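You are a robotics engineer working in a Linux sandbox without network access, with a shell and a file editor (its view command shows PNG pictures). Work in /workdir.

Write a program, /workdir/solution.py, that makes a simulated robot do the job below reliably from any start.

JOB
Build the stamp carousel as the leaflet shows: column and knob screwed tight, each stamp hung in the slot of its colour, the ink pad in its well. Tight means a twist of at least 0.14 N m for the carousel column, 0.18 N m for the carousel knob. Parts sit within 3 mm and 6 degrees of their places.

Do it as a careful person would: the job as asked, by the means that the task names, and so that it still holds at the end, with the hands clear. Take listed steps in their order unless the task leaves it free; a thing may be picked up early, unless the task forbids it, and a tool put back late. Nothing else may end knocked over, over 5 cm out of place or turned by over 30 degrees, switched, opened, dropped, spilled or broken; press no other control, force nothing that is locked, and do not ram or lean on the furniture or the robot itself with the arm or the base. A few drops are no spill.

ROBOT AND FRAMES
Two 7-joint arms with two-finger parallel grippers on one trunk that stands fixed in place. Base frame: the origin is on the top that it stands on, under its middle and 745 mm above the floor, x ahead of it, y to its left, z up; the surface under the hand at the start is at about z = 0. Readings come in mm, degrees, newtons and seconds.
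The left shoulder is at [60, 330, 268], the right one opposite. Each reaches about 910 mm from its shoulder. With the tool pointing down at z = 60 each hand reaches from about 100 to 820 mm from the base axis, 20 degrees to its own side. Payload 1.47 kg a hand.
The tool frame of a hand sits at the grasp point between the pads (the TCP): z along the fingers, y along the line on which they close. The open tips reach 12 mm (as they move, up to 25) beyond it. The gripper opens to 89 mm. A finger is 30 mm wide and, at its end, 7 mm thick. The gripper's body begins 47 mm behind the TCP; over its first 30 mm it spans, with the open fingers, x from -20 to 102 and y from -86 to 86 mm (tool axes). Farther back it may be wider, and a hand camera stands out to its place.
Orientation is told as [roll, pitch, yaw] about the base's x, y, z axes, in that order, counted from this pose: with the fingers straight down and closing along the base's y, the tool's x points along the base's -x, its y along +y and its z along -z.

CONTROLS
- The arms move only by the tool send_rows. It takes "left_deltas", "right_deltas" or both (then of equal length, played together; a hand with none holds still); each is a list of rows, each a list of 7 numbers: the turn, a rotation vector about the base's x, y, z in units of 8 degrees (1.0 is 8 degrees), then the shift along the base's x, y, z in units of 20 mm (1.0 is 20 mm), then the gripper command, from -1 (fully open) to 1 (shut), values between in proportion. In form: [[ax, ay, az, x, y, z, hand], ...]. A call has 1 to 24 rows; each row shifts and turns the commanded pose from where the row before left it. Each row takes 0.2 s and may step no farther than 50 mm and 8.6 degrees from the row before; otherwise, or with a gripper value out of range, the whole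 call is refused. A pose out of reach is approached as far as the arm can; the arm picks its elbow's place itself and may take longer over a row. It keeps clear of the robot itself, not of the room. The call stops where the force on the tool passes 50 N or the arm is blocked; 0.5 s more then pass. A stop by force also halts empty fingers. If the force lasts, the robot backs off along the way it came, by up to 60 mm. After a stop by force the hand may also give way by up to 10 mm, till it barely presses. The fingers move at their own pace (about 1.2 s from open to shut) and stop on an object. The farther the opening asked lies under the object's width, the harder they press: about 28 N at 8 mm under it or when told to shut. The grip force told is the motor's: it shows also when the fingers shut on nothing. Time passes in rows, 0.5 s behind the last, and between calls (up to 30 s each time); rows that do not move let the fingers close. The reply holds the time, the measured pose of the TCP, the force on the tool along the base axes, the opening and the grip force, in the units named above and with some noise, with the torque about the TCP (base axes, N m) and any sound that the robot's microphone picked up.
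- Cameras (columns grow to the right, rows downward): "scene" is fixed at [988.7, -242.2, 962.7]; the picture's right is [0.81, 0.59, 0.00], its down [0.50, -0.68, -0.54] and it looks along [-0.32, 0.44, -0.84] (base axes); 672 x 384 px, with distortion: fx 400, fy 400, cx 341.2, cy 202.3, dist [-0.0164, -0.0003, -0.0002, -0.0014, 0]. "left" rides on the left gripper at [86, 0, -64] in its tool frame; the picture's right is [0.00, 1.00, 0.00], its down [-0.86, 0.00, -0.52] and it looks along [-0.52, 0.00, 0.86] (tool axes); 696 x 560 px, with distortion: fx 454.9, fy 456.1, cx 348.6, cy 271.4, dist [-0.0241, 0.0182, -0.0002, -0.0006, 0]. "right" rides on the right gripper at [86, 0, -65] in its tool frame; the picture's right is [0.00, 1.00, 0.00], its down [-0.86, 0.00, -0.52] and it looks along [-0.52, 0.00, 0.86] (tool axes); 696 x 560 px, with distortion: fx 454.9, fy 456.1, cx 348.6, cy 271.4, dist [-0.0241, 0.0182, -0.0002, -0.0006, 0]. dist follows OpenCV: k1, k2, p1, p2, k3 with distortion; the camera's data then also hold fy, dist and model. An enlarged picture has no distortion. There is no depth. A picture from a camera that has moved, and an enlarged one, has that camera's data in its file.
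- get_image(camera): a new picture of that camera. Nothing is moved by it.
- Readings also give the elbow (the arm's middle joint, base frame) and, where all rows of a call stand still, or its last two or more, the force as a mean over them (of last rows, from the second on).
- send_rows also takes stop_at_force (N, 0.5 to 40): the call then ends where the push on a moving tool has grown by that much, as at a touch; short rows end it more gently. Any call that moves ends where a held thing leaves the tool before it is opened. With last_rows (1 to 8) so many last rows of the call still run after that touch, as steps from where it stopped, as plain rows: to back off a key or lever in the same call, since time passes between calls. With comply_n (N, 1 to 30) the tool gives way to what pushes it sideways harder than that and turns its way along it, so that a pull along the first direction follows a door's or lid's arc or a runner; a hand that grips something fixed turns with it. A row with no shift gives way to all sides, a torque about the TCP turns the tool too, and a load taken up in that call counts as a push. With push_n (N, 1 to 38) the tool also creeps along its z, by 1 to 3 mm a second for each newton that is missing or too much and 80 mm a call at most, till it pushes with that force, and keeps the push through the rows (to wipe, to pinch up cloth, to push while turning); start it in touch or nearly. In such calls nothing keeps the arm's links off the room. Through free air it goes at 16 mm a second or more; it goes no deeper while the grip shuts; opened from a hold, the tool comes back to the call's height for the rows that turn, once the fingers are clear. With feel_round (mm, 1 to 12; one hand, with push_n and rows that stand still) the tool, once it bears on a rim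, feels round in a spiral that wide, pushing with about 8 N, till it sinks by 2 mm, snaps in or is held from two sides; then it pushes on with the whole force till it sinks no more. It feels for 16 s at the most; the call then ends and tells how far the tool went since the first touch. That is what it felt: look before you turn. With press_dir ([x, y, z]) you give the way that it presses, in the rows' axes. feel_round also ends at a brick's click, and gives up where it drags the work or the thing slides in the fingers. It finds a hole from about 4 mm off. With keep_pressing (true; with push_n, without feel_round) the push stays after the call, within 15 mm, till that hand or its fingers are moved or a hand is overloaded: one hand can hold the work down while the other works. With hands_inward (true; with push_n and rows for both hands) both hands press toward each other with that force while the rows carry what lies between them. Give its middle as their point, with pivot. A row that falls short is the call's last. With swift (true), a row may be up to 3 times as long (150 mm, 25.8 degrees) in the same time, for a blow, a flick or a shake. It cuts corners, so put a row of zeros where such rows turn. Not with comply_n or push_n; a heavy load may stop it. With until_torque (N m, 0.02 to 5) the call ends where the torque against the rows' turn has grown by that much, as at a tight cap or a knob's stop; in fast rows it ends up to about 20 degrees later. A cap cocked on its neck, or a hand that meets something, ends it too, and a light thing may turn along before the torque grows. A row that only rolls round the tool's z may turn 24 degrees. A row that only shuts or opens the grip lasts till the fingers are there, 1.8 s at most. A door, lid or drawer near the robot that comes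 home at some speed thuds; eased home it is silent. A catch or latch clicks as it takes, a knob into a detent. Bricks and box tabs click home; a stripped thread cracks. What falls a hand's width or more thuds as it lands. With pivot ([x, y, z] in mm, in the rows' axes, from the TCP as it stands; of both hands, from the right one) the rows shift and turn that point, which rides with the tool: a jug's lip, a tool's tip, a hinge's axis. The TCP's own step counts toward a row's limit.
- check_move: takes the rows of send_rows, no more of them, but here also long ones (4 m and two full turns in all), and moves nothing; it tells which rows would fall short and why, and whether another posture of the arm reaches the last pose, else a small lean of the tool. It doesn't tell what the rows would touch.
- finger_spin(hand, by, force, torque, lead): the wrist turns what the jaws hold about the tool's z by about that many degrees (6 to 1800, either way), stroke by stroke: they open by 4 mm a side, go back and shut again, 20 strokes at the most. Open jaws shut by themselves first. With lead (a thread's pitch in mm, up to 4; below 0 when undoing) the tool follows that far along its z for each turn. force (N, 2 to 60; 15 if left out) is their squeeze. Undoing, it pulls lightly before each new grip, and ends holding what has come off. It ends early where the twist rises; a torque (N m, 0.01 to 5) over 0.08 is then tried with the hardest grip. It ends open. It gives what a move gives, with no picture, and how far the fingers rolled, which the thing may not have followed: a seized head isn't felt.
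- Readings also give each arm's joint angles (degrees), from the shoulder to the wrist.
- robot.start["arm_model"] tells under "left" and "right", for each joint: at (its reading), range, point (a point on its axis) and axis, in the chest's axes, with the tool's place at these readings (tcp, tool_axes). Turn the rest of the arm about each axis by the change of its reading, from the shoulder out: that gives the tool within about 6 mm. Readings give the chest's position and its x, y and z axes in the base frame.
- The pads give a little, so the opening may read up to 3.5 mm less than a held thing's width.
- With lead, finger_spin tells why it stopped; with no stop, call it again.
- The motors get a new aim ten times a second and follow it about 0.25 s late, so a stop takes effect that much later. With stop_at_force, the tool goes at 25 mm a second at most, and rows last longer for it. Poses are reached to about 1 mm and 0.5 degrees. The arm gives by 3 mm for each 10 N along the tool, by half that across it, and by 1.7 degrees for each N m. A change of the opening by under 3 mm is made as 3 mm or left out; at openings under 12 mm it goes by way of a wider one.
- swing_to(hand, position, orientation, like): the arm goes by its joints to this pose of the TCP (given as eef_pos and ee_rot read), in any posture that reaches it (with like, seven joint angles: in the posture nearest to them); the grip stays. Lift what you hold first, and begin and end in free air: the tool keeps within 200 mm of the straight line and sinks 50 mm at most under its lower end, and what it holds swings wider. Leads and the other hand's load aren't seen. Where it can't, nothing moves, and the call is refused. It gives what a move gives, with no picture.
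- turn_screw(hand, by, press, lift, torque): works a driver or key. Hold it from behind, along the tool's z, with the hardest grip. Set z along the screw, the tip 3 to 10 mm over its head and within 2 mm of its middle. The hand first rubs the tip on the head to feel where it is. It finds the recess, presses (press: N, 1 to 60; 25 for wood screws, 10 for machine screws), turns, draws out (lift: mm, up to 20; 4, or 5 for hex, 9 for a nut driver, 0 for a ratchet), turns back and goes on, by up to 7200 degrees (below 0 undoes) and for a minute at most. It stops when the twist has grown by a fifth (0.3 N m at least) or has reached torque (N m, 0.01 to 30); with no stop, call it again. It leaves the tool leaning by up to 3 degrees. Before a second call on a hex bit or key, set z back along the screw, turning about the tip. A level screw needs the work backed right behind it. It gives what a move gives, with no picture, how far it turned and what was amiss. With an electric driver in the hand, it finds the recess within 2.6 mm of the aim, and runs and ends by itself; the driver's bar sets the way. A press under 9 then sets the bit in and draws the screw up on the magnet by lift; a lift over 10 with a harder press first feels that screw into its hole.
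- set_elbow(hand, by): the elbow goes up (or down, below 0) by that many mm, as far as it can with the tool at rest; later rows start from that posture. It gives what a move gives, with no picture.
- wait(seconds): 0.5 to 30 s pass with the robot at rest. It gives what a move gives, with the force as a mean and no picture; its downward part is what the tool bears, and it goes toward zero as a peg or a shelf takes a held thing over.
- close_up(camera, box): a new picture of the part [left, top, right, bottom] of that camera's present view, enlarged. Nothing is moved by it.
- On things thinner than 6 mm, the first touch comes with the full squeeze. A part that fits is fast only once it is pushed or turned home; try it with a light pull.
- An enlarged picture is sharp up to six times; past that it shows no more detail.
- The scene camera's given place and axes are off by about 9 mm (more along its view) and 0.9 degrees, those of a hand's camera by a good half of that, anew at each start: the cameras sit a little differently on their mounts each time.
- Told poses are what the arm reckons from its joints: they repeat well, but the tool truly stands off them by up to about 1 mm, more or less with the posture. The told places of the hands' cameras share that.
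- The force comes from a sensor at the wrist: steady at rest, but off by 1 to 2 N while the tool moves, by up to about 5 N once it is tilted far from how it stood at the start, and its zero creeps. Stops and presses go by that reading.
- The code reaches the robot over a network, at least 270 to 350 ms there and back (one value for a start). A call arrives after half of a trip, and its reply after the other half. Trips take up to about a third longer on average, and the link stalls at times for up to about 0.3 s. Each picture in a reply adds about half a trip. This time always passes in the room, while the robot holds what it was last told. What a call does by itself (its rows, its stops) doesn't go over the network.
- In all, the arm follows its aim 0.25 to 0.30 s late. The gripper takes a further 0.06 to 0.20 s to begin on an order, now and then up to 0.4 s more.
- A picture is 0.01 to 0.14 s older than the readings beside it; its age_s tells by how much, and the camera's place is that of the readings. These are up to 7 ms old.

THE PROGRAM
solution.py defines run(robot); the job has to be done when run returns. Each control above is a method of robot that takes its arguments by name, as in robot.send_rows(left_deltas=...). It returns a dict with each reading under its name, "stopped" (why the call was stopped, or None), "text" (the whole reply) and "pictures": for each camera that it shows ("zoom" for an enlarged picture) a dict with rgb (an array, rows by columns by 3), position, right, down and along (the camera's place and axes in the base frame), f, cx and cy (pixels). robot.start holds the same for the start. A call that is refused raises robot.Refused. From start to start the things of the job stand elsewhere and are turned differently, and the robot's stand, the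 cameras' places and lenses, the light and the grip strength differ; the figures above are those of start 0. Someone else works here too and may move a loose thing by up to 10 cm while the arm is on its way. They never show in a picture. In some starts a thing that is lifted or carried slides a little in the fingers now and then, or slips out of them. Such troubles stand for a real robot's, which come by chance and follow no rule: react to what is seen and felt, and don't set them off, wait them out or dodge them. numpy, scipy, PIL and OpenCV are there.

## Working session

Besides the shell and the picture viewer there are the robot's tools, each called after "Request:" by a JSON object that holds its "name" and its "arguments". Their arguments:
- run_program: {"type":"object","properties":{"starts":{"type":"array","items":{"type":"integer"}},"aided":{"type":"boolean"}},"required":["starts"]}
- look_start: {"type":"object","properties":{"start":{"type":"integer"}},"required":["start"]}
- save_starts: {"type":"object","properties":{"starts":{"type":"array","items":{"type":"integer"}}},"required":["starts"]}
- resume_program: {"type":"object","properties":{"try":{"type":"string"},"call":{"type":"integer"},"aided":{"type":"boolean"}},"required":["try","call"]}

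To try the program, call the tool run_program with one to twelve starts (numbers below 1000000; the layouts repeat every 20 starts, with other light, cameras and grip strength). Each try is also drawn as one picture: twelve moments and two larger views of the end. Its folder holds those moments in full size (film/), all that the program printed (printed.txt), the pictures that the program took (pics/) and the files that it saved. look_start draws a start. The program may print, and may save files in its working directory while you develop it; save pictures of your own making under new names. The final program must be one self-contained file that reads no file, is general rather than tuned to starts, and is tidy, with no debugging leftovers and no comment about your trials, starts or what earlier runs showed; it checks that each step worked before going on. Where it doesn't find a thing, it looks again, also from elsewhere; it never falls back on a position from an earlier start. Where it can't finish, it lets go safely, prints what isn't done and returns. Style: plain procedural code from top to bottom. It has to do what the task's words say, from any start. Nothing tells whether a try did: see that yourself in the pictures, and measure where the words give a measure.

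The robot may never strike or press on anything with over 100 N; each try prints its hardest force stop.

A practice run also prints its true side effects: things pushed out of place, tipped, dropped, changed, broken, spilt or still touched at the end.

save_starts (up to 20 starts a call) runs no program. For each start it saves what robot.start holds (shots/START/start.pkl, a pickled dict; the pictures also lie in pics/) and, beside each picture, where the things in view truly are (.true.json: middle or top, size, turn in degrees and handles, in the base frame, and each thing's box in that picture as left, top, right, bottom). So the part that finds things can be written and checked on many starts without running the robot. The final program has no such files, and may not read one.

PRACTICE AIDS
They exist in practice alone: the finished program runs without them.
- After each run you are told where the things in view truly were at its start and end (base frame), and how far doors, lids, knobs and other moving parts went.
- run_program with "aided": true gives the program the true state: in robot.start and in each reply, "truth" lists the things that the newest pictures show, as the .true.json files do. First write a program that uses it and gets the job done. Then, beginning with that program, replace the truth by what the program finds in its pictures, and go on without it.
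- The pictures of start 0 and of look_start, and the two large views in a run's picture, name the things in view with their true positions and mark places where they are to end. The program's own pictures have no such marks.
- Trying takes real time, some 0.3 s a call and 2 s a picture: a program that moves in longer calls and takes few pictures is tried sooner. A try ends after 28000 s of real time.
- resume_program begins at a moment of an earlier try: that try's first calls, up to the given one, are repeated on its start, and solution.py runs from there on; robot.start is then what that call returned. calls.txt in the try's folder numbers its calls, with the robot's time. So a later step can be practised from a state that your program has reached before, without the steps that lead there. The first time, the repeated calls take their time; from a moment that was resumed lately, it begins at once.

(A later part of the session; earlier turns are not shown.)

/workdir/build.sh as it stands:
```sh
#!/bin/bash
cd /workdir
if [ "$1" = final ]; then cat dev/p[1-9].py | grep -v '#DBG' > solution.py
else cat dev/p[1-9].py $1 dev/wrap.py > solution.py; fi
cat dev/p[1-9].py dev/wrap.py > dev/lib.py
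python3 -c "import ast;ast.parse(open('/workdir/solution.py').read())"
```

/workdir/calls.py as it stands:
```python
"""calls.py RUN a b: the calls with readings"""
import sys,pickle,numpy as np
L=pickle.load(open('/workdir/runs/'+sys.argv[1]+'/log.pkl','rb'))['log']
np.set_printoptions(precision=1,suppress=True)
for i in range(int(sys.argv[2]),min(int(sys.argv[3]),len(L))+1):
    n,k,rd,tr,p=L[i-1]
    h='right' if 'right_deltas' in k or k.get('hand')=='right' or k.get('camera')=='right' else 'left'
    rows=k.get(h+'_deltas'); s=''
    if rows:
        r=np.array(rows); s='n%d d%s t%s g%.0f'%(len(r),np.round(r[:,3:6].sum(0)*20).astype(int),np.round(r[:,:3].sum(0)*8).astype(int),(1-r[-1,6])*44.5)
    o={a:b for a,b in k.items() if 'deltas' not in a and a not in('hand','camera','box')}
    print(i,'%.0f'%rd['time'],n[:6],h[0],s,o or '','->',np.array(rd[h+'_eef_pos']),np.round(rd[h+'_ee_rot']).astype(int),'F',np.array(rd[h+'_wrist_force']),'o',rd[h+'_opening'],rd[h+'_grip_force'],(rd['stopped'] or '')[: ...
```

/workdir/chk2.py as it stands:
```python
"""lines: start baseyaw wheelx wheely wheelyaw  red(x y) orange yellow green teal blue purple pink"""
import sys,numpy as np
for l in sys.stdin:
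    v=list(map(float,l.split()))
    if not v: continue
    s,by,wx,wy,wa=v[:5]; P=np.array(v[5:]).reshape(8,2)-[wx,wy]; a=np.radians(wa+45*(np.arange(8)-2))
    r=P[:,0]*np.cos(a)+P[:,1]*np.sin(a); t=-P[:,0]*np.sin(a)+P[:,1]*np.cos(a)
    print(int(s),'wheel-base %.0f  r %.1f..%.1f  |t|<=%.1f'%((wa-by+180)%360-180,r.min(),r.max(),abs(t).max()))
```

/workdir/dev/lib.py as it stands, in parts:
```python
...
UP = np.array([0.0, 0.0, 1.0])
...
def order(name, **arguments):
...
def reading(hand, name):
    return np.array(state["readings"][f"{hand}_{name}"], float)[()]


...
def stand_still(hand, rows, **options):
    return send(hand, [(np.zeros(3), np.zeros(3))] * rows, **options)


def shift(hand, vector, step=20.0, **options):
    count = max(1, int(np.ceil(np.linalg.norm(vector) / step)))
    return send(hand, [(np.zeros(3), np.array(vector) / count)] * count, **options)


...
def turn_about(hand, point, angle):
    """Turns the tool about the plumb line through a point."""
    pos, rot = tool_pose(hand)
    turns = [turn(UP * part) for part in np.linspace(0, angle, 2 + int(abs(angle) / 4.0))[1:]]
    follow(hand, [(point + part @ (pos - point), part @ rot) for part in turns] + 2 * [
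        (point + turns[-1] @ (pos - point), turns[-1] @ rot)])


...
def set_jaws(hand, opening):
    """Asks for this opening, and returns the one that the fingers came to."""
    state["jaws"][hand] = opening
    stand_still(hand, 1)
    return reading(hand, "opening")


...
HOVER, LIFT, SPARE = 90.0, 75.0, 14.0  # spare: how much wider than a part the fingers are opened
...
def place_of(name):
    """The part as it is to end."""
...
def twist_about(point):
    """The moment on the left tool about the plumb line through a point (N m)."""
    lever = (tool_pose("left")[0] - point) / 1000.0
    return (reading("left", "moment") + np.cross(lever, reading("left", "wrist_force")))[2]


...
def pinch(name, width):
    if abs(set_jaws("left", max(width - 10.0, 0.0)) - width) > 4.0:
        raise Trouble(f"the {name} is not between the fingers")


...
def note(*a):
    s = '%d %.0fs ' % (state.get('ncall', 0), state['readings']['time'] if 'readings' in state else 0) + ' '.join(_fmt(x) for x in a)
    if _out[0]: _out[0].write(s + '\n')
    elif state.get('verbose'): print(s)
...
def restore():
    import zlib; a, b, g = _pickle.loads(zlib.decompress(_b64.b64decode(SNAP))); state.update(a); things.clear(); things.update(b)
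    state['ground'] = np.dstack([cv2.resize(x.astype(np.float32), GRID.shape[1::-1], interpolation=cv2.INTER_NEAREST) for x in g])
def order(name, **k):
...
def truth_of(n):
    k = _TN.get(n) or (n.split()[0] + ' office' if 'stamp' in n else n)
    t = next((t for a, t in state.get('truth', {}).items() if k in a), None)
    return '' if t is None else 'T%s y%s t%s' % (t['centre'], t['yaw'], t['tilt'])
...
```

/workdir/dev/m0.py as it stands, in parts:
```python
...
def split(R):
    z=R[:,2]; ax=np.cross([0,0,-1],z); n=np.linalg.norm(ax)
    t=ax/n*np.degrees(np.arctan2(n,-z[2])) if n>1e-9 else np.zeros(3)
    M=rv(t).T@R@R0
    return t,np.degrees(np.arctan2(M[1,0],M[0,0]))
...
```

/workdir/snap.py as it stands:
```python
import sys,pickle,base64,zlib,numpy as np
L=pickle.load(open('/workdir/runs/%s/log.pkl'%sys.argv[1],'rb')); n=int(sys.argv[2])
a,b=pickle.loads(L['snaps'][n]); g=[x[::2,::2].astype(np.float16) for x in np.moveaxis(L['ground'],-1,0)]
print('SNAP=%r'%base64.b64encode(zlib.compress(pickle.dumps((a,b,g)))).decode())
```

Request:
{"name": "run_program", "arguments": {"starts": [1010,1011,1012,1013,1014,1015,1016,1017,1018,1019]}}

```text
start 1010: the program ran to its end; ended at 1338 s after 616 calls; force stops 0; side effects: none; picture: runs/051_start1010/film.png
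truly, at the start (base frame, mm): stamp carousel base middle [589.0, 253.0, 16.0], turned 179.0 degrees; bearing ring middle [578.0, 23.0, 21.0], turned 3.0 degrees; red office stamp middle [582.0, 581.0, 38.0], turned 158.0 degrees; orange office stamp middle [490.0, 508.0, 38.0], turned -105.0 degrees; yellow office stamp middle [362.0, 543.0, 30.0], turned -137.0 degrees; green office stamp middle [345.0, 480.0, 13.0], turned -81.0 degrees; teal office stamp middle [749.0, 553.0, 13.0], turned 94.0 degrees; blue office stamp middle [714.0, 691.0, 30.0], turned -35.0 degrees; purple office stamp middle [601.0, 695.0, 30.0], turned -178.0 degrees; pink office stamp middle [426.0, 645.0, 38.0], turned 11.0 degrees; slotted wheel middle [505.0, -132.0, 22.0], turned -66.0 degrees; spacer sleeve middle [632.0, 3.0, 16.0], turned -149.0 degrees; clip dish middle [707.0, -152.0, 12.0], turned 68.0 degrees; blue ink pad tin middle [507.0, 686.0, 16.0], turned -170.0 degrees; carousel column middle [423.0, 16.0, 67.0], turned 3.0 degrees; carousel knob middle [668.0, -48.0, 24.0], turned 139.0 degrees
truly, at the end (base frame, mm): stamp carousel base middle [589.0, 252.0, 16.0], turned 179.0 degrees; red office stamp middle [636.0, 309.0, 73.0], turned -142.0 degrees; orange office stamp middle [595.0, 293.0, 73.0], turned -168.0 degrees; yellow office stamp middle [576.0, 254.0, 73.0], turned 131.0 degrees; green office stamp middle [592.0, 213.0, 73.0], turned 61.0 degrees; teal office stamp middle [632.0, 193.0, 73.0], turned 39.0 degrees; blue office stamp middle [673.0, 210.0, 73.0], turned 164.0 degrees; purple office stamp middle [692.0, 251.0, 73.0], turned 151.0 degrees; pink office stamp middle [677.0, 292.0, 73.0], turned 27.0 degrees; slotted wheel middle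 [634.0, 252.0, 90.0], turned 178.0 degrees; clip dish middle [633.0, 252.0, 128.0], turned 33.0 degrees; blue ink pad tin middle [505.0, 274.0, 22.0], turned -1.0 degrees; carousel knob middle [634.0, 252.0, 141.0], turned 155.0 degrees; stamp board middle [540.0, 555.0, 4.0], turned 90.0 degrees; stamp carousel leaflet middle [260.0, 245.0, 133.0], turned 90.0 degrees; yellow t-shirt middle [229.0, 674.0, 30.0], its own corners (two of the hem, then the upper outer ends) [[247.0, 771.0, 6.0], [305.0, 621.0, 7.0], [265.0, 631.0, 6.0], [185.0, 754.0, 9.0]], the middle of its top edge [222.0, 646.0, 8.0], 22% lying open
green stamp: the fingers did not get hold of the green stamp
The carousel is built.

start 1011: the program ran to its end; ended at 1290 s after 588 calls; force stops 0; side effects: none; picture: runs/051_start1011/film.png
truly, at the start (base frame, mm): stamp carousel base middle [596.0, 206.0, 16.0], turned -166.0 degrees; bearing ring middle [590.0, 20.0, 21.0], turned 0.0 degrees; red office stamp middle [576.0, 503.0, 38.0], turned 27.0 degrees; orange office stamp middle [749.0, 573.0, 13.0], turned 106.0 degrees; yellow office stamp middle [547.0, 713.0, 30.0], turned -31.0 degrees; green office stamp middle [513.0, 573.0, 38.0], turned -26.0 degrees; teal office stamp middle [401.0, 473.0, 38.0], turned 9.0 degrees; blue office stamp middle [452.0, 528.0, 38.0], turned -124.0 degrees; purple office stamp middle [587.0, 599.0, 38.0], turned -50.0 degrees; pink office stamp middle [523.0, 644.0, 38.0], turned -78.0 degrees; slotted wheel middle [477.0, -181.0, 22.0], turned -62.0 degrees; spacer sleeve middle [510.0, 20.0, 16.0], turned 0.0 degrees; clip dish middle [638.0, -130.0, 15.0], turned 166.0 degrees; blue ink pad tin middle [669.0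, 705.0, 14.0], turned -81.0 degrees; carousel column middle [435.0, 20.0, 67.0], turned 0.0 degrees; carousel knob middle [676.0, -64.0, 24.0], turned -27.0 degrees
truly, at the end (base frame, mm): stamp carousel base middle [596.0, 206.0, 16.0], turned -166.0 degrees; red office stamp middle [628.0, 272.0, 73.0], turned -65.0 degrees; orange office stamp middle [591.0, 248.0, 73.0], turned -68.0 degrees; yellow office stamp middle [583.0, 204.0, 73.0], turned -67.0 degrees; green office stamp middle [609.0, 168.0, 73.0], turned 4.0 degrees; teal office stamp middle [654.0, 160.0, 73.0], turned -100.0 degrees; blue office stamp middle [689.0, 185.0, 73.0], turned 176.0 degrees; purple office stamp middle [696.0, 229.0, 73.0], turned -67.0 degrees; pink office stamp middle [671.0, 265.0, 73.0], turned -129.0 degrees; slotted wheel middle [640.0, 217.0, 90.0], turned -167.0 degrees; clip dish middle [640.0, 217.0, 128.0], turned 124.0 degrees; blue ink pad tin middle [509.0, 206.0, 22.0], turned -166.0 degrees; carousel knob middle [640.0, 217.0, 141.0], turned -23.0 degrees; stamp board middle [540.0, 555.0, 4.0], turned 90.0 degrees; stamp carousel leaflet middle [261.0, 257.0, 133.0], turned 88.0 degrees; yellow t-shirt middle [229.0, 674.0, 30.0], its own corners (two of the hem, then the upper outer ends) [[247.0, 771.0, 6.0], [305.0, 621.0, 7.0], [265.0, 631.0, 6.0], [185.0, 754.0, 9.0]], the middle of its top edge [222.0, 646.0, 8.0], 22% lying open
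wheel: stopped in row 9 (left hand): the held thing left the tool; the commanded pose is now the measured one
teal stamp: the teal stamp is not seen in its place
yellow stamp: the yellow stamp slipped out of the fingers
pad: the pad slipped out of the fingers
The carousel is built.

start 1012: the program ran to its end; ended at 1131 s after 515 calls; force stops 0; side effects: none; picture: runs/051_start1012/film.png
truly, at the start (base frame, mm): stamp carousel base middle [551.0, 267.0, 16.0], turned -27.0 degrees; bearing ring middle [590.0, 20.0, 21.0], turned 0.0 degrees; red office stamp middle [568.0, 667.0, 38.0], turned 7.0 degrees; orange office stamp middle [440.0, 576.0, 38.0], turned 40.0 degrees; yellow office stamp middle [458.0, 728.0, 13.0], turned -5.0 degrees; green office stamp middle [516.0, 648.0, 38.0], turned 111.0 degrees; teal office stamp middle [494.0, 552.0, 38.0], turned -137.0 degrees; blue office stamp middle [664.0, 658.0, 38.0], turned 106.0 degrees; purple office stamp middle [636.0, 574.0, 38.0], turned 123.0 degrees; pink office stamp middle [708.0, 519.0, 30.0], turned 12.0 degrees; slotted wheel middle [556.0, -195.0, 21.0], turned 7.0 degrees; spacer sleeve middle [533.0, -16.0, 16.0], turned 85.0 degrees; clip dish middle [622.0, -53.0, 15.0], turned 105.0 degrees; blue ink pad tin middle [415.0, 496.0, 18.0], turned 118.0 degrees; carousel column middle [435.0, 20.0, 67.0], turned 0.0 degrees; carousel knob middle [698.0, -146.0, 16.0], turned -159.0 degrees
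truly, at the end (base frame, mm): stamp carousel base middle [552.0, 267.0, 16.0], turned -27.0 degrees; red office stamp middle [485.0, 235.0, 73.0], turned 41.0 degrees; orange office stamp middle [530.0, 232.0, 73.0], turned -46.0 degrees; yellow office stamp middle [564.0, 261.0, 73.0], turned 55.0 degrees; green office stamp middle [566.0, 307.0, 73.0], turned 101.0 degrees; teal office stamp middle [536.0, 339.0, 73.0], turned -103.0 degrees; blue office stamp middle [491.0, 342.0, 73.0], turned 8.0 degrees; purple office stamp middle [459.0, 312.0, 73.0], turned 7.0 degrees; pink office stamp middle [456.0, 268.0, 73.0], turned 15.0 degrees; slotted wheel middle [511.0, 287.0, 90.0], turned -26.0 degrees; clip dish middle [512.0, 286.0, 128.0], turned -167.0 degrees; blue ink pad tin middle [618.0, 210.0, 22.0], turned 154.0 degrees; carousel knob middle [511.0, 287.0, 141.0], turned -141.0 degrees; stamp board middle [540.0, 555.0, 4.0], turned 90.0 degrees; stamp carousel leaflet middle [256.0, 269.0, 133.0], turned 89.0 degrees; yellow t-shirt middle [229.0, 674.0, 30.0], its own corners (two of the hem, then the upper outer ends) [[247.0, 771.0, 6.0], [305.0, 621.0, 7.0], [265.0, 631.0, 6.0], [185.0, 754.0, 9.0]], the middle of its top edge [222.0, 646.0, 8.0], 22% lying open
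The carousel is built.

start 1013: the program ran to its end; ended at 1280 s after 586 calls; force stops 0; side effects: none; picture: runs/051_start1013/film.png
truly, at the start (base frame, mm): stamp carousel base middle [575.0, 268.0, 16.0], turned 91.0 degrees; bearing ring middle [590.0, 20.0, 21.0], turned 0.0 degrees; red office stamp middle [579.0, 662.0, 38.0], turned 145.0 degrees; orange office stamp middle [559.0, 491.0, 38.0], turned -13.0 degrees; yellow office stamp middle [632.0, 474.0, 38.0], turned 9.0 degrees; green office stamp middle [599.0, 579.0, 38.0], turned -58.0 degrees; teal office stamp middle [670.0, 529.0, 38.0], turned 63.0 degrees; blue office stamp middle [451.0, 660.0, 38.0], turned -131.0 degrees; purple office stamp middle [362.0, 627.0, 30.0], turned -136.0 degrees; pink office stamp middle [752.0, 628.0, 13.0], turned 85.0 degrees; slotted wheel middle [488.0, -194.0, 21.0], turned -4.0 degrees; spacer sleeve middle [609.0, -36.0, 16.0], turned -129.0 degrees; clip dish middle [630.0, -140.0, 15.0], turned 0.0 degrees; blue ink pad tin middle [424.0, 482.0, 18.0], turned 172.0 degrees; carousel column middle [435.0, 20.0, 67.0], turned 0.0 degrees; carousel knob middle [747.0, -171.0, 16.0], turned -26.0 degrees
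truly, at the end (base frame, mm): stamp carousel base middle [575.0, 268.0, 16.0], turned 91.0 degrees; red office stamp middle [633.0, 227.0, 73.0], turned 122.0 degrees; orange office stamp middle [614.0, 267.0, 73.0], turned 20.0 degrees; yellow office stamp middle [571.0, 280.0, 73.0], turned -120.0 degrees; green office stamp middle [532.0, 261.0, 73.0], turned -70.0 degrees; teal office stamp middle [518.0, 219.0, 73.0], turned 52.0 degrees; blue office stamp middle [537.0, 180.0, 73.0], turned -128.0 degrees; purple office stamp middle [579.0, 165.0, 73.0], turned 68.0 degrees; pink office stamp middle [619.0, 184.0, 73.0], turned -45.0 degrees; slotted wheel middle [575.0, 223.0, 90.0], turned 94.0 degrees; clip dish middle [577.0, 223.0, 128.0], turned 38.0 degrees; blue ink pad tin middle [595.0, 354.0, 22.0], turned -89.0 degrees; carousel knob middle [576.0, 223.0, 141.0], turned -17.0 degrees; stamp board middle [540.0, 555.0, 4.0], turned 90.0 degrees; stamp carousel leaflet middle [266.0, 240.0, 133.0], turned 87.0 degrees; yellow t-shirt middle [229.0, 674.0, 30.0], its own corners (two of the hem, then the upper outer ends) [[247.0, 771.0, 6.0], [305.0, 621.0, 7.0], [265.0, 631.0, 6.0], [185.0, 754.0, 9.0]], the middle of its top edge [222.0, 646.0, 8.0], 22% lying open
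pink stamp: the pink stamp slipped out of the fingers
The carousel is built.

start 1014: the program ran to its end; ended at 1184 s after 546 calls; force stops 0; side effects: none; picture: runs/051_start1014/film.png
truly, at the start (base frame, mm): stamp carousel base middle [551.0, 262.0, 16.0], turned 4.0 degrees; bearing ring middle [590.0, 20.0, 21.0], turned 0.0 degrees; red office stamp middle [528.0, 703.0, 30.0], turned 133.0 degrees; orange office stamp middle [651.0, 737.0, 13.0], turned 174.0 degrees; yellow office stamp middle [469.0, 660.0, 38.0], turned 46.0 degrees; green office stamp middle [567.0, 516.0, 38.0], turned -162.0 degrees; teal office stamp middle [572.0, 628.0, 38.0], turned -151.0 degrees; blue office stamp middle [705.0, 546.0, 30.0], turned 128.0 degrees; purple office stamp middle [649.0, 622.0, 38.0], turned -80.0 degrees; pink office stamp middle [598.0, 692.0, 30.0], turned -76.0 degrees; slotted wheel middle [472.0, -103.0, 22.0], turned 100.0 degrees; spacer sleeve middle [601.0, -222.0, 8.0], turned -8.0 degrees; clip dish middle [650.0, -115.0, 15.0], turned 18.0 degrees; blue ink pad tin middle [421.0, 529.0, 18.0], turned -135.0 degrees; carousel column middle [435.0, 20.0, 67.0], turned 0.0 degrees; carousel knob middle [670.0, -47.0, 24.0], turned 77.0 degrees
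truly, at the end (base frame, mm): stamp carousel base middle [551.0, 263.0, 16.0], turned 4.0 degrees; red office stamp middle [512.0, 203.0, 73.0], turned 33.0 degrees; orange office stamp middle [550.0, 223.0, 73.0], turned 39.0 degrees; yellow office stamp middle [564.0, 266.0, 73.0], turned 7.0 degrees; green office stamp middle [543.0, 305.0, 73.0], turned -126.0 degrees; teal office stamp middle [501.0, 317.0, 73.0], turned 93.0 degrees; blue office stamp middle [462.0, 297.0, 73.0], turned 73.0 degrees; purple office stamp middle [449.0, 256.0, 73.0], turned -119.0 degrees; pink office stamp middle [470.0, 217.0, 73.0], turned -55.0 degrees; slotted wheel middle [506.0, 260.0, 90.0], turned 5.0 degrees; clip dish middle [506.0, 260.0, 128.0], turned 30.0 degrees; blue ink pad tin middle [637.0, 248.0, 22.0], turned -176.0 degrees; carousel knob middle [506.0, 260.0, 141.0], turned 77.0 degrees; stamp board middle [540.0, 555.0, 4.0], turned 90.0 degrees; stamp carousel leaflet middle [261.0, 248.0, 133.0], turned 92.0 degrees; yellow t-shirt middle [229.0, 674.0, 30.0], its own corners (two of the hem, then the upper outer ends) [[247.0, 771.0, 6.0], [305.0, 621.0, 7.0], [265.0, 631.0, 6.0], [185.0, 754.0, 9.0]], the middle of its top edge [222.0, 646.0, 8.0], 22% lying open
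The carousel is built.

start 1015: the program ran to its end; ended at 1186 s after 533 calls; force stops 0; side effects: none; picture: runs/051_start1015/film.png
truly, at the start (base frame, mm): stamp carousel base middle [617.0, 227.0, 16.0], turned -112.0 degrees; bearing ring middle [590.0, 20.0, 21.0], turned 0.0 degrees; red office stamp middle [711.0, 617.0, 30.0], turned -121.0 degrees; orange office stamp middle [700.0, 695.0, 30.0], turned -110.0 degrees; yellow office stamp middle [512.0, 663.0, 38.0], turned -145.0 degrees; green office stamp middle [666.0, 468.0, 38.0], turned 110.0 degrees; teal office stamp middle [500.0, 568.0, 38.0], turned -106.0 degrees; blue office stamp middle [585.0, 557.0, 38.0], turned 150.0 degrees; purple office stamp middle [712.0, 560.0, 30.0], turned 38.0 degrees; pink office stamp middle [416.0, 649.0, 38.0], turned 174.0 degrees; slotted wheel middle [489.0, -148.0, 22.0], turned 18.0 degrees; spacer sleeve middle [482.0, -8.0, 16.0], turned 179.0 degrees; clip dish middle [635.0, -120.0, 15.0], turned 79.0 degrees; blue ink pad tin middle [408.0, 580.0, 18.0], turned -92.0 degrees; carousel column middle [435.0, 20.0, 67.0], turned 0.0 degrees; carousel knob middle [714.0, -74.0, 16.0], turned -127.0 degrees
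truly, at the end (base frame, mm): stamp carousel base middle [617.0, 227.0, 16.0], turned -112.0 degrees; red office stamp middle [583.0, 292.0, 73.0], turned -174.0 degrees; orange office stamp middle [581.0, 248.0, 73.0], turned -119.0 degrees; yellow office stamp middle [612.0, 216.0, 73.0], turned 76.0 degrees; green office stamp middle [655.0, 215.0, 73.0], turned 24.0 degrees; teal office stamp middle [687.0, 246.0, 73.0], turned -128.0 degrees; blue office stamp middle [688.0, 290.0, 73.0], turned 140.0 degrees; purple office stamp middle [658.0, 322.0, 73.0], turned -136.0 degrees; pink office stamp middle [613.0, 323.0, 73.0], turned -119.0 degrees; slotted wheel middle [634.0, 269.0, 90.0], turned -114.0 degrees; clip dish middle [633.0, 268.0, 128.0], turned 106.0 degrees; blue ink pad tin middle [567.0, 156.0, 22.0], turned -112.0 degrees; carousel knob middle [634.0, 269.0, 141.0], turned -152.0 degrees; stamp board middle [540.0, 555.0, 4.0], turned 90.0 degrees; stamp carousel leaflet middle [254.0, 238.0, 133.0], turned 86.0 degrees; yellow t-shirt middle [229.0, 674.0, 30.0], its own corners (two of the hem, then the upper outer ends) [[247.0, 771.0, 6.0], [305.0, 621.0, 7.0], [265.0, 631.0, 6.0], [185.0, 754.0, 9.0]], the middle of its top edge [222.0, 646.0, 8.0], 22% lying open
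purple stamp: the purple stamp is not seen in its place
pad: stopped in row 22 (left hand): the held thing left the tool; the commanded pose is now the measured one
pad: the hands cannot get at the pad
The carousel is built.

start 1016: the program ran to its end; ended at 1387 s after 602 calls; force stops 0; side effects: none; picture: runs/051_start1016/film.png
truly, at the start (base frame, mm): stamp carousel base middle [569.0, 228.0, 16.0], turned -156.0 degrees; bearing ring middle [590.0, 20.0, 21.0], turned 0.0 degrees; red office stamp middle [587.0, 512.0, 38.0], turned -170.0 degrees; orange office stamp middle [747.0, 530.0, 13.0], turned 105.0 degrees; yellow office stamp middle [642.0, 627.0, 38.0], turned -148.0 degrees; green office stamp middle [737.0, 465.0, 13.0], turned -55.0 degrees; teal office stamp middle [658.0, 714.0, 30.0], turned 115.0 degrees; blue office stamp middle [426.0, 517.0, 38.0], turned -112.0 degrees; purple office stamp middle [706.0, 583.0, 30.0], turned -168.0 degrees; pink office stamp middle [750.0, 647.0, 13.0], turned -104.0 degrees; slotted wheel middle [472.0, -103.0, 22.0], turned 100.0 degrees; spacer sleeve middle [475.0, 15.0, 16.0], turned -96.0 degrees; clip dish middle [618.0, -201.0, 12.0], turned 44.0 degrees; blue ink pad tin middle [487.0, 695.0, 15.0], turned 154.0 degrees; carousel column middle [435.0, 20.0, 67.0], turned 0.0 degrees; carousel knob middle [680.0, -57.0, 24.0], turned 173.0 degrees
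truly, at the end (base frame, mm): stamp carousel base middle [569.0, 228.0, 16.0], turned -156.0 degrees; red office stamp middle [586.0, 298.0, 73.0], turned 105.0 degrees; orange office stamp middle [556.0, 266.0, 73.0], turned 126.0 degrees; yellow office stamp middle [559.0, 221.0, 73.0], turned 129.0 degrees; green office stamp middle [592.0, 193.0, 73.0], turned -27.0 degrees; teal office stamp middle [636.0, 194.0, 73.0], turned -163.0 degrees; blue office stamp middle [665.0, 228.0, 73.0], turned -162.0 degrees; purple office stamp middle [663.0, 271.0, 73.0], turned -157.0 degrees; pink office stamp middle [629.0, 301.0, 73.0], turned -137.0 degrees; slotted wheel middle [610.0, 246.0, 90.0], turned -154.0 degrees; clip dish middle [610.0, 247.0, 128.0], turned 160.0 degrees; blue ink pad tin middle [484.0, 212.0, 22.0], turned 24.0 degrees; carousel knob middle [610.0, 247.0, 141.0], turned 167.0 degrees; stamp board middle [540.0, 555.0, 4.0], turned 90.0 degrees; stamp carousel leaflet middle [266.0, 245.0, 133.0], turned 90.0 degrees; yellow t-shirt middle [229.0, 674.0, 30.0], its own corners (two of the hem, then the upper outer ends) [[247.0, 771.0, 6.0], [305.0, 621.0, 7.0], [265.0, 631.0, 6.0], [185.0, 754.0, 9.0]], the middle of its top edge [222.0, 646.0, 8.0], 22% lying open
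orange stamp: the orange stamp slipped out of the fingers
pink stamp: stopped in row 19 (left hand): the held thing left the tool; the commanded pose is now the measured one
The carousel is built.

start 1017: the program ran to its end; ended at 1437 s after 634 calls; force stops 0; side effects: none; picture: runs/051_start1017/film.png
truly, at the start (base frame, mm): stamp carousel base middle [588.0, 238.0, 16.0], turned 31.0 degrees; bearing ring middle [590.0, 20.0, 21.0], turned 0.0 degrees; red office stamp middle [708.0, 677.0, 30.0], turned 127.0 degrees; orange office stamp middle [633.0, 601.0, 38.0], turned 23.0 degrees; yellow office stamp middle [508.0, 643.0, 38.0], turned 67.0 degrees; green office stamp middle [745.0, 568.0, 13.0], turned -97.0 degrees; teal office stamp middle [654.0, 485.0, 38.0], turned 49.0 degrees; blue office stamp middle [714.0, 492.0, 30.0], turned -77.0 degrees; purple office stamp middle [645.0, 555.0, 38.0], turned 90.0 degrees; pink office stamp middle [568.0, 593.0, 38.0], turned -57.0 degrees; slotted wheel middle [472.0, -103.0, 22.0], turned 100.0 degrees; spacer sleeve middle [573.0, -224.0, 8.0], turned -5.0 degrees; clip dish middle [666.0, -191.0, 14.0], turned 0.0 degrees; blue ink pad tin middle [410.0, 543.0, 18.0], turned -166.0 degrees; carousel column middle [435.0, 20.0, 67.0], turned 0.0 degrees; carousel knob middle [636.0, -132.0, 24.0], turned -13.0 degrees
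truly, at the end (base frame, mm): stamp carousel base middle [588.0, 238.0, 16.0], turned 31.0 degrees; red office stamp middle [579.0, 163.0, 73.0], turned -116.0 degrees; orange office stamp middle [605.0, 198.0, 73.0], turned -22.0 degrees; yellow office stamp middle [600.0, 243.0, 73.0], turned 97.0 degrees; green office stamp middle [565.0, 270.0, 73.0], turned -19.0 degrees; teal office stamp middle [521.0, 263.0, 73.0], turned -27.0 degrees; blue office stamp middle [494.0, 229.0, 73.0], turned -91.0 degrees; purple office stamp middle [499.0, 185.0, 73.0], turned 30.0 degrees; pink office stamp middle [534.0, 157.0, 73.0], turned 124.0 degrees; slotted wheel middle [550.0, 214.0, 90.0], turned 29.0 degrees; clip dish middle [549.0, 214.0, 128.0], turned 134.0 degrees; blue ink pad tin middle [671.0, 264.0, 22.0], turned -148.0 degrees; carousel knob middle [550.0, 214.0, 141.0], turned 67.0 degrees; stamp board middle [540.0, 555.0, 4.0], turned 90.0 degrees; stamp carousel leaflet middle [260.0, 245.0, 133.0], turned 90.0 degrees; yellow t-shirt middle [229.0, 674.0, 30.0], its own corners (two of the hem, then the upper outer ends) [[247.0, 771.0, 6.0], [305.0, 621.0, 7.0], [265.0, 631.0, 6.0], [185.0, 754.0, 9.0]], the middle of its top edge [222.0, 646.0, 8.0], 22% lying open
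column: the column does not come to bear on its seat
sleeve: the fingers did not get hold of the sleeve
dish: stopped in row 9 (left hand): the held thing left the tool; the commanded pose is now the measured one
pink stamp: stopped in row 10 (left hand): the held thing left the tool; the commanded pose is now the measured one
pink stamp: stopped in row 5 (left hand): the held thing left the tool; the commanded pose is now the measured one
The carousel is built.

start 1018: the program ran to its end; ended at 1172 s after 530 calls; force stops 0; side effects: none; picture: runs/051_start1018/film.png
truly, at the start (base frame, mm): stamp carousel base middle [558.0, 241.0, 16.0], turned 158.0 degrees; bearing ring middle [590.0, 20.0, 21.0], turned 0.0 degrees; red office stamp middle [549.0, 619.0, 38.0], turned 54.0 degrees; orange office stamp middle [474.0, 671.0, 38.0], turned 124.0 degrees; yellow office stamp middle [748.0, 467.0, 13.0], turned -89.0 degrees; green office stamp middle [559.0, 492.0, 38.0], turned 152.0 degrees; teal office stamp middle [643.0, 544.0, 38.0], turned -122.0 degrees; blue office stamp middle [451.0, 490.0, 38.0], turned -87.0 degrees; purple office stamp middle [711.0, 613.0, 30.0], turned 180.0 degrees; pink office stamp middle [563.0, 692.0, 30.0], turned 5.0 degrees; slotted wheel middle [480.0, -170.0, 22.0], turned 92.0 degrees; spacer sleeve middle [548.0, 17.0, 16.0], turned -3.0 degrees; clip dish middle [615.0, -113.0, 15.0], turned -80.0 degrees; blue ink pad tin middle [402.0, 612.0, 18.0], turned -8.0 degrees; carousel column middle [435.0, 20.0, 67.0], turned 0.0 degrees; carousel knob middle [678.0, -46.0, 24.0], turned -114.0 degrees
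truly, at the end (base frame, mm): stamp carousel base middle [558.0, 241.0, 16.0], turned 158.0 degrees; red office stamp middle [623.0, 277.0, 73.0], turned 76.0 degrees; orange office stamp middle [579.0, 278.0, 73.0], turned 43.0 degrees; yellow office stamp middle [547.0, 248.0, 73.0], turned 126.0 degrees; green office stamp middle [547.0, 203.0, 73.0], turned 159.0 degrees; teal office stamp middle [579.0, 171.0, 73.0], turned -71.0 degrees; blue office stamp middle [623.0, 172.0, 73.0], turned -170.0 degrees; purple office stamp middle [654.0, 203.0, 73.0], turned 128.0 degrees; pink office stamp middle [654.0, 247.0, 73.0], turned -2.0 degrees; slotted wheel middle [601.0, 225.0, 90.0], turned 157.0 degrees; clip dish middle [600.0, 225.0, 128.0], turned -61.0 degrees; blue ink pad tin middle [487.0, 291.0, 22.0], turned 159.0 degrees; carousel knob middle [600.0, 225.0, 141.0], turned -105.0 degrees; stamp board middle [540.0, 555.0, 4.0], turned 90.0 degrees; stamp carousel leaflet middle [260.0, 245.0, 133.0], turned 90.0 degrees; yellow t-shirt middle [229.0, 674.0, 30.0], its own corners (two of the hem, then the upper outer ends) [[247.0, 771.0, 6.0], [305.0, 621.0, 7.0], [265.0, 631.0, 6.0], [185.0, 754.0, 9.0]], the middle of its top edge [222.0, 646.0, 8.0], 22% lying open
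yellow stamp: the yellow stamp slipped out of the fingers
pad: the pad slipped out of the fingers
The carousel is built.

start 1019: the program ran to its end; ended at 2075 s after 928 calls; force stops 0; side effects: stamp red on the floor; picture: runs/051_start1019/film.png
truly, at the start (base frame, mm): stamp carousel base middle [559.0, 245.0, 16.0], turned -142.0 degrees; bearing ring middle [590.0, 20.0, 21.0], turned 0.0 degrees; red office stamp middle [709.0, 620.0, 30.0], turned 74.0 degrees; orange office stamp middle [715.0, 674.0, 30.0], turned -2.0 degrees; yellow office stamp middle [426.0, 562.0, 38.0], turned 68.0 degrees; green office stamp middle [456.0, 652.0, 38.0], turned 167.0 degrees; teal office stamp middle [556.0, 708.0, 30.0], turned -138.0 degrees; blue office stamp middle [575.0, 576.0, 38.0], turned 133.0 degrees; purple office stamp middle [662.0, 528.0, 38.0], turned 142.0 degrees; pink office stamp middle [714.0, 470.0, 30.0], turned 48.0 degrees; slotted wheel middle [481.0, -174.0, 22.0], turned 80.0 degrees; spacer sleeve middle [510.0, 20.0, 16.0], turned 0.0 degrees; clip dish middle [657.0, -111.0, 15.0], turned -5.0 degrees; blue ink pad tin middle [433.0, 474.0, 18.0], turned -149.0 degrees; carousel column middle [435.0, 20.0, 67.0], turned 0.0 degrees; carousel knob middle [688.0, -47.0, 24.0], turned -178.0 degrees
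truly, at the end (base frame, mm): stamp carousel base middle [559.0, 245.0, 16.0], turned -142.0 degrees; red office stamp middle [876.0, 434.0, -726.0], turned 28.0 degrees; orange office stamp middle [537.0, 281.0, 73.0], turned -42.0 degrees; yellow office stamp middle [549.0, 237.0, 73.0], turned 71.0 degrees; green office stamp middle [587.0, 216.0, 73.0], turned 23.0 degrees; teal office stamp middle [630.0, 226.0, 73.0], turned 140.0 degrees; blue office stamp middle [652.0, 264.0, 73.0], turned 95.0 degrees; purple office stamp middle [641.0, 308.0, 73.0], turned -165.0 degrees; pink office stamp middle [603.0, 330.0, 73.0], turned 116.0 degrees; slotted wheel middle [595.0, 272.0, 90.0], turned -143.0 degrees; clip dish middle [595.0, 272.0, 128.0], turned 39.0 degrees; blue ink pad tin middle [481.0, 209.0, 22.0], turned 37.0 degrees; carousel knob middle [595.0, 272.0, 141.0], turned -170.0 degrees; stamp board middle [533.0, 546.0, 4.0], turned 92.0 degrees; stamp carousel leaflet middle [262.0, 241.0, 133.0], turned 90.0 degrees; yellow t-shirt middle [229.0, 674.0, 30.0], its own corners (two of the hem, then the upper outer ends) [[247.0, 771.0, 6.0], [305.0, 621.0, 7.0], [265.0, 631.0, 6.0], [185.0, 754.0, 9.0]], the middle of its top edge [222.0, 646.0, 8.0], 22% lying open
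red stamp: stopped in row 8 (left hand): the held thing left the tool; the commanded pose is now the measured one
red stamp: the red stamp is nowhere to be seen
red stamp: the red stamp is nowhere to be seen
red stamp: the red stamp is nowhere to be seen
orange stamp: the orange stamp slipped out of the fingers
red stamp: the red stamp is nowhere to be seen
red stamp: the red stamp is nowhere to be seen
red stamp: the red stamp is nowhere to be seen
red stamp: the red stamp is nowhere to be seen
red stamp: the red stamp is nowhere to be seen
red stamp: the red stamp is nowhere to be seen
red stamp: the red stamp is nowhere to be seen
red stamp: the red stamp is nowhere to be seen
red stamp: the red stamp is nowhere to be seen
red stamp: the red stamp is nowhere to be seen
red stamp: the red stamp is nowhere to be seen
red stamp: the red stamp is nowhere to be seen
Not done: red stamp.
```

```bash
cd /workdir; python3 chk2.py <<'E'
1010 179 634 252 178 636 309 595 293 576 254 592 213 632 193 673 210 692 251 677 292
1011 -166 640 217 -167 628 272 591 248 583 204 609 168 654 160 689 185 696 229 671 265
1012 -27 511 287 -26 485 235 530 232 564 261 566 307 536 339 491 342 459 312 456 268
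1013 91 575 223 94 633 227 614 267 571 280 532 261 518 219 537 180 579 165 619 184
1014 4 506 260 5 512 203 550 223 564 266 543 305 501 317 462 297 449 256 470 217
1015 -112 634 269 -114 583 292 581 248 612 216 655 215 687 246 688 290 658 322 613 323
1016 -156 610 246 -154 586 298 556 266 559 221 592 193 636 194 665 228 663 271 629 301
1017 31 550 214 29 579 163 605 198 600 243 565 270 521 263 494 229 499 185 534 157
1018 158 601 225 157 623 277 579 278 547 248 547 203 579 171 623 172 654 203 654 247
E
ls runs/051_start1019 runs/051_start1019/film | head -30; grep -v "send_rows$\|get_image$\|close_up$\|set_elbow$" runs/051_start1019/calls.txt | head
```

```text
1010 wheel-base -1  r 56.6..59.0  |t|<=1.0
1011 wheel-base -1  r 56.3..58.7  |t|<=1.2
1012 wheel-base 1  r 57.7..59.0  |t|<=1.0
1013 wheel-base 3  r 57.1..58.8  |t|<=0.6
1014 wheel-base 1  r 56.1..58.3  |t|<=1.0
1015 wheel-base -2  r 55.9..58.2  |t|<=1.5
1016 wheel-base 2  r 56.0..58.6  |t|<=1.3
1017 wheel-base -2  r 56.9..59.2  |t|<=1.6
1018 wheel-base -1  r 56.5..58.7  |t|<=0.8
runs/051_start1019:
calls.txt
film
film.png
pics
printed.txt
solution.py

runs/051_start1019/film:
00_0s.png
01_56s.png
02_140s.png
03_221s.png
04_348s.png
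05_480s.png
06_740s.png
07_961s.png
08_1187s.png
09_1470s.png
10_1722s.png
11_2075s.png
```

View /workdir/runs/051_start1019/film.png

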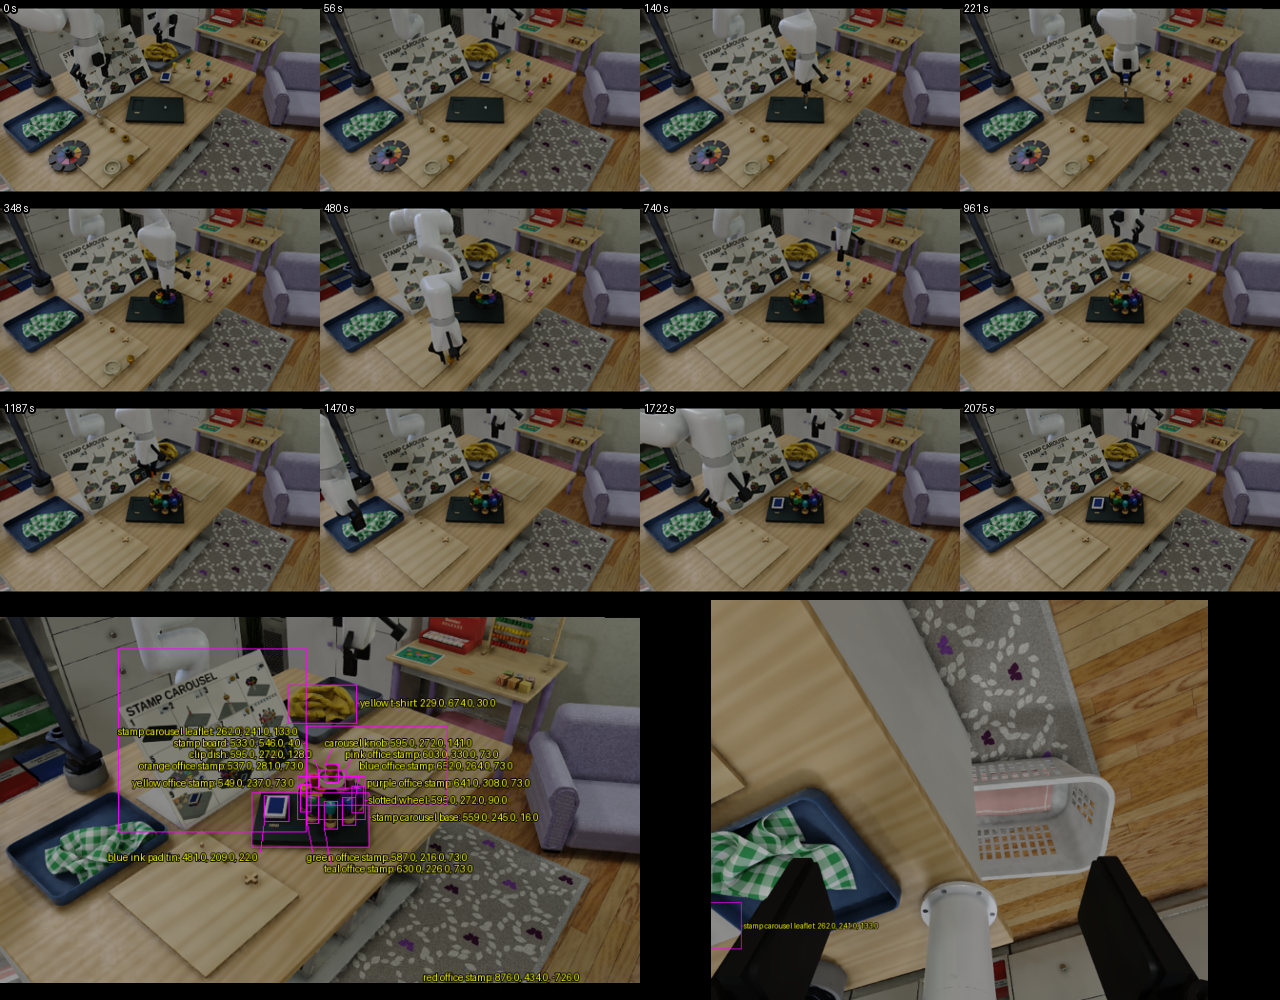

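```bash
cd /workdir && grep -n "stroke\|twists" runs/050_start1009/out.txt | cut -c1-70 | tail -4; grep -h gripped runs/050_start1009/out.txt | head -3; cat > dev/e47.py <<'E'

def knob_now():
    order("get_image", camera="left")
    return truth_of("knob"), truth_of("column"), truth_of("wheel")
def main():
    restore()
    axis, width = place_of("knob")["pos"], 27.4
    stand_still("left", 5); rest = twist_about(axis); note("start", rest, knob_now())
    pinch("knob", width)
    for k in range(25):
        turn_about("left", axis, -4.0); a = twist_about(axis) - rest
        t = knob_now()
        note("step", k + 1, a * 100, (twist_about(axis) - rest) * 100, reading("left", "opening"), reading("left", "grip_force"), t[0])
    set_jaws("left", width + SPARE); stand_still("left", 5); note("open", twist_about(axis), knob_now())
    for torque in (0.25, 0.35):
        r = order("finger_spin", hand="left", by=60, force=60, torque=torque)
        note("spin", torque, knob_now())
    set_jaws("left", width + SPARE); stand_still("left", 5); rest = twist_about(axis)
    pinch("knob", width)
    for k in range(12):
        turn_about("left", axis, 3.0); a = twist_about(axis) - rest
        note("back", k + 1, a * 100, knob_now()[0])
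    set_jaws("left", width + SPARE); shift("left", UP * 80)
E
```

```text
172:235 584s stroke 1680.20 None [-0.4 -0.4 -0.7] [-24.1 13.6 40.0 114
173:239 594s stroke 1960.37 None [-0.5 -0.1 -0.3] [-21.9 13.1 37.6 114
174:243 603s stroke 2135.04 None [0.0 -0.1 -0.8] [-10.7 11.7 25.7 114.
175:272 651s twists [0.0 1.0 2.0 2.0 3.0 6.0 13.0 14.0 15.0 18.0 18.1 
39 124s gripped column 0.00 11.50 20.50
103 261s gripped ring 0.00 30.00 20.40
125 310s gripped wheel 0.00 23.50 21.00
```

```bash
cd /workdir && python3 - <<'E'
import glob,re,numpy as np
R=[]
for f in sorted(glob.glob('runs/0[345]*/out.txt')):
    t=open(f).read(); g=re.findall(r'gripped \S+(?: stamp)? \S+ \S+ (\S+)',t); w=re.findall(r'twists \[([^\]]+)\]',t)
    if len(w)>=2 and g:
        pk=lambda s:(lambda a:(a[1:]+a[:-1]).max()/2)(np.array(s.split(),float))
        R.append((np.median(np.array(g,float)),pk(w[0]),pk(w[-1]),len(w),f[5:18]))
R.sort()
for r in R[:16]: print('%.1f col %.0f knob %.0f n%d %s'%r)
print(len(R),np.percentile([r[0] for r in R],[0,10,25,50,100]),np.percentile([r[2] for r in R if r[0]>27],[0,10,50,100]))
E
(cat dev/e47.py; python3 snap.py 050_start1009 244) > dev/_e.py && ./build.sh dev/_e.py; python3 calls.py 050_start1009 243 247 | cut -c1-100
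```

```text
20.8 col 22 knob 20 n2 050_start1009
21.8 col 19 knob 21 n2 039_start714/
21.8 col 21 knob 25 n2 036_start511/
21.9 col 16 knob 21 n2 032_start301/
21.9 col 17 knob 20 n2 047_start919/
22.6 col 20 knob 23 n2 031_start220/
22.8 col 17 knob 24 n2 043_start802/
22.8 col 18 knob 25 n2 036_start505/
22.8 col 19 knob 20 n2 033_start409/
22.9 col 16 knob 24 n2 033_start406/
22.9 col 21 knob 25 n2 032_start220/
23.0 col 23 knob 20 n2 042_start801/
23.1 col 18 knob 20 n2 043_start803/
23.8 col 17 knob 20 n2 043_start815/
23.9 col 19 knob 23 n2 050_start1003
24.8 col 19 knob 21 n2 050_start1005
89 [20.75 22.88 25.   27.8  28.05] [20.   22.46 24.5  29.45]
243 603 send_r l n1 d[0 0 0] t[0 0 0] g37  -> [553.2 213.  166.1] [  0   0 132] F [-0.6  0.4 -0.5] o
244 606 send_r l n8 d[0 0 0] t[ -1  -1 175] g37  -> [553.2 213.2 166.3] [  0   0 -53] F [-0.9 -0.2 -
245 607 send_r l n3 d[0 0 0] t[0 0 0] g37  -> [553.1 213.4 166.3] [  0   0 -53] F [-0.7 -0.2 -0.3] o
246 609 send_r l n1 d[0 0 0] t[0 0 0] g17  -> [553.  213.4 166.4] [  0   0 -53] F [-1.2 -0.3 -0.1] o
247 610 send_r l n4 d[0 0 0] t[ 0  0 -4] g17  -> [553.  213.4 166.4] [  0   0 -57] F [-1.1  0.1  0. 
```

Request:
{"name": "resume_program", "arguments": {"try": "050_start1009", "call": 244, "aided": true}}

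```text
start 1009: the program ran to its end; ended at 720 s after 89 calls; force stops 0; side effects: none; picture: runs/052_start1009/film.png
truly, at the start (base frame, mm): stamp carousel base middle [563.0, 257.0, 16.0], turned 77.0 degrees; bearing ring middle [590.0, 20.0, 21.0], turned 0.0 degrees; red office stamp middle [531.0, 561.0, 38.0], turned 55.0 degrees; orange office stamp middle [492.0, 617.0, 38.0], turned 97.0 degrees; yellow office stamp middle [405.0, 645.0, 38.0], turned 166.0 degrees; green office stamp middle [639.0, 528.0, 38.0], turned 36.0 degrees; teal office stamp middle [694.0, 715.0, 30.0], turned -137.0 degrees; blue office stamp middle [713.0, 605.0, 30.0], turned 144.0 degrees; purple office stamp middle [456.0, 510.0, 38.0], turned 147.0 degrees; pink office stamp middle [393.0, 487.0, 38.0], turned 67.0 degrees; slotted wheel middle [475.0, -174.0, 22.0], turned -156.0 degrees; spacer sleeve middle [557.0, -27.0, 16.0], turned -164.0 degrees; clip dish middle [713.0, -196.0, 11.0], turned 176.0 degrees; blue ink pad tin middle [506.0, 698.0, 15.0], turned 22.0 degrees; carousel column middle [435.0, 20.0, 67.0], turned 0.0 degrees; carousel knob middle [619.0, -91.0, 24.0], turned 21.0 degrees
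truly, at the end (base frame, mm): stamp carousel base middle [563.0, 257.0, 16.0], turned 77.0 degrees; red office stamp middle [531.0, 561.0, 38.0], turned 55.0 degrees; orange office stamp middle [492.0, 617.0, 38.0], turned 97.0 degrees; yellow office stamp middle [405.0, 645.0, 38.0], turned 166.0 degrees; green office stamp middle [639.0, 528.0, 38.0], turned 36.0 degrees; teal office stamp middle [694.0, 715.0, 30.0], turned -137.0 degrees; blue office stamp middle [713.0, 605.0, 30.0], turned 144.0 degrees; purple office stamp middle [456.0, 510.0, 38.0], turned 147.0 degrees; pink office stamp middle [393.0, 487.0, 38.0], turned 67.0 degrees; slotted wheel middle [553.0, 214.0, 90.0], turned 90.0 degrees; clip dish middle [553.0, 214.0, 128.0], turned -135.0 degrees; blue ink pad tin middle [506.0, 698.0, 15.0], turned 22.0 degrees; carousel knob middle [553.0, 213.0, 141.0], turned 56.0 degrees; stamp carousel leaflet middle [261.0, 235.0, 133.0], turned 92.0 degrees; carousel parts board middle [540.0, -65.0, 10.0], turned 90.0 degrees; stamp board middle [540.0, 555.0, 4.0], turned 90.0 degrees
```

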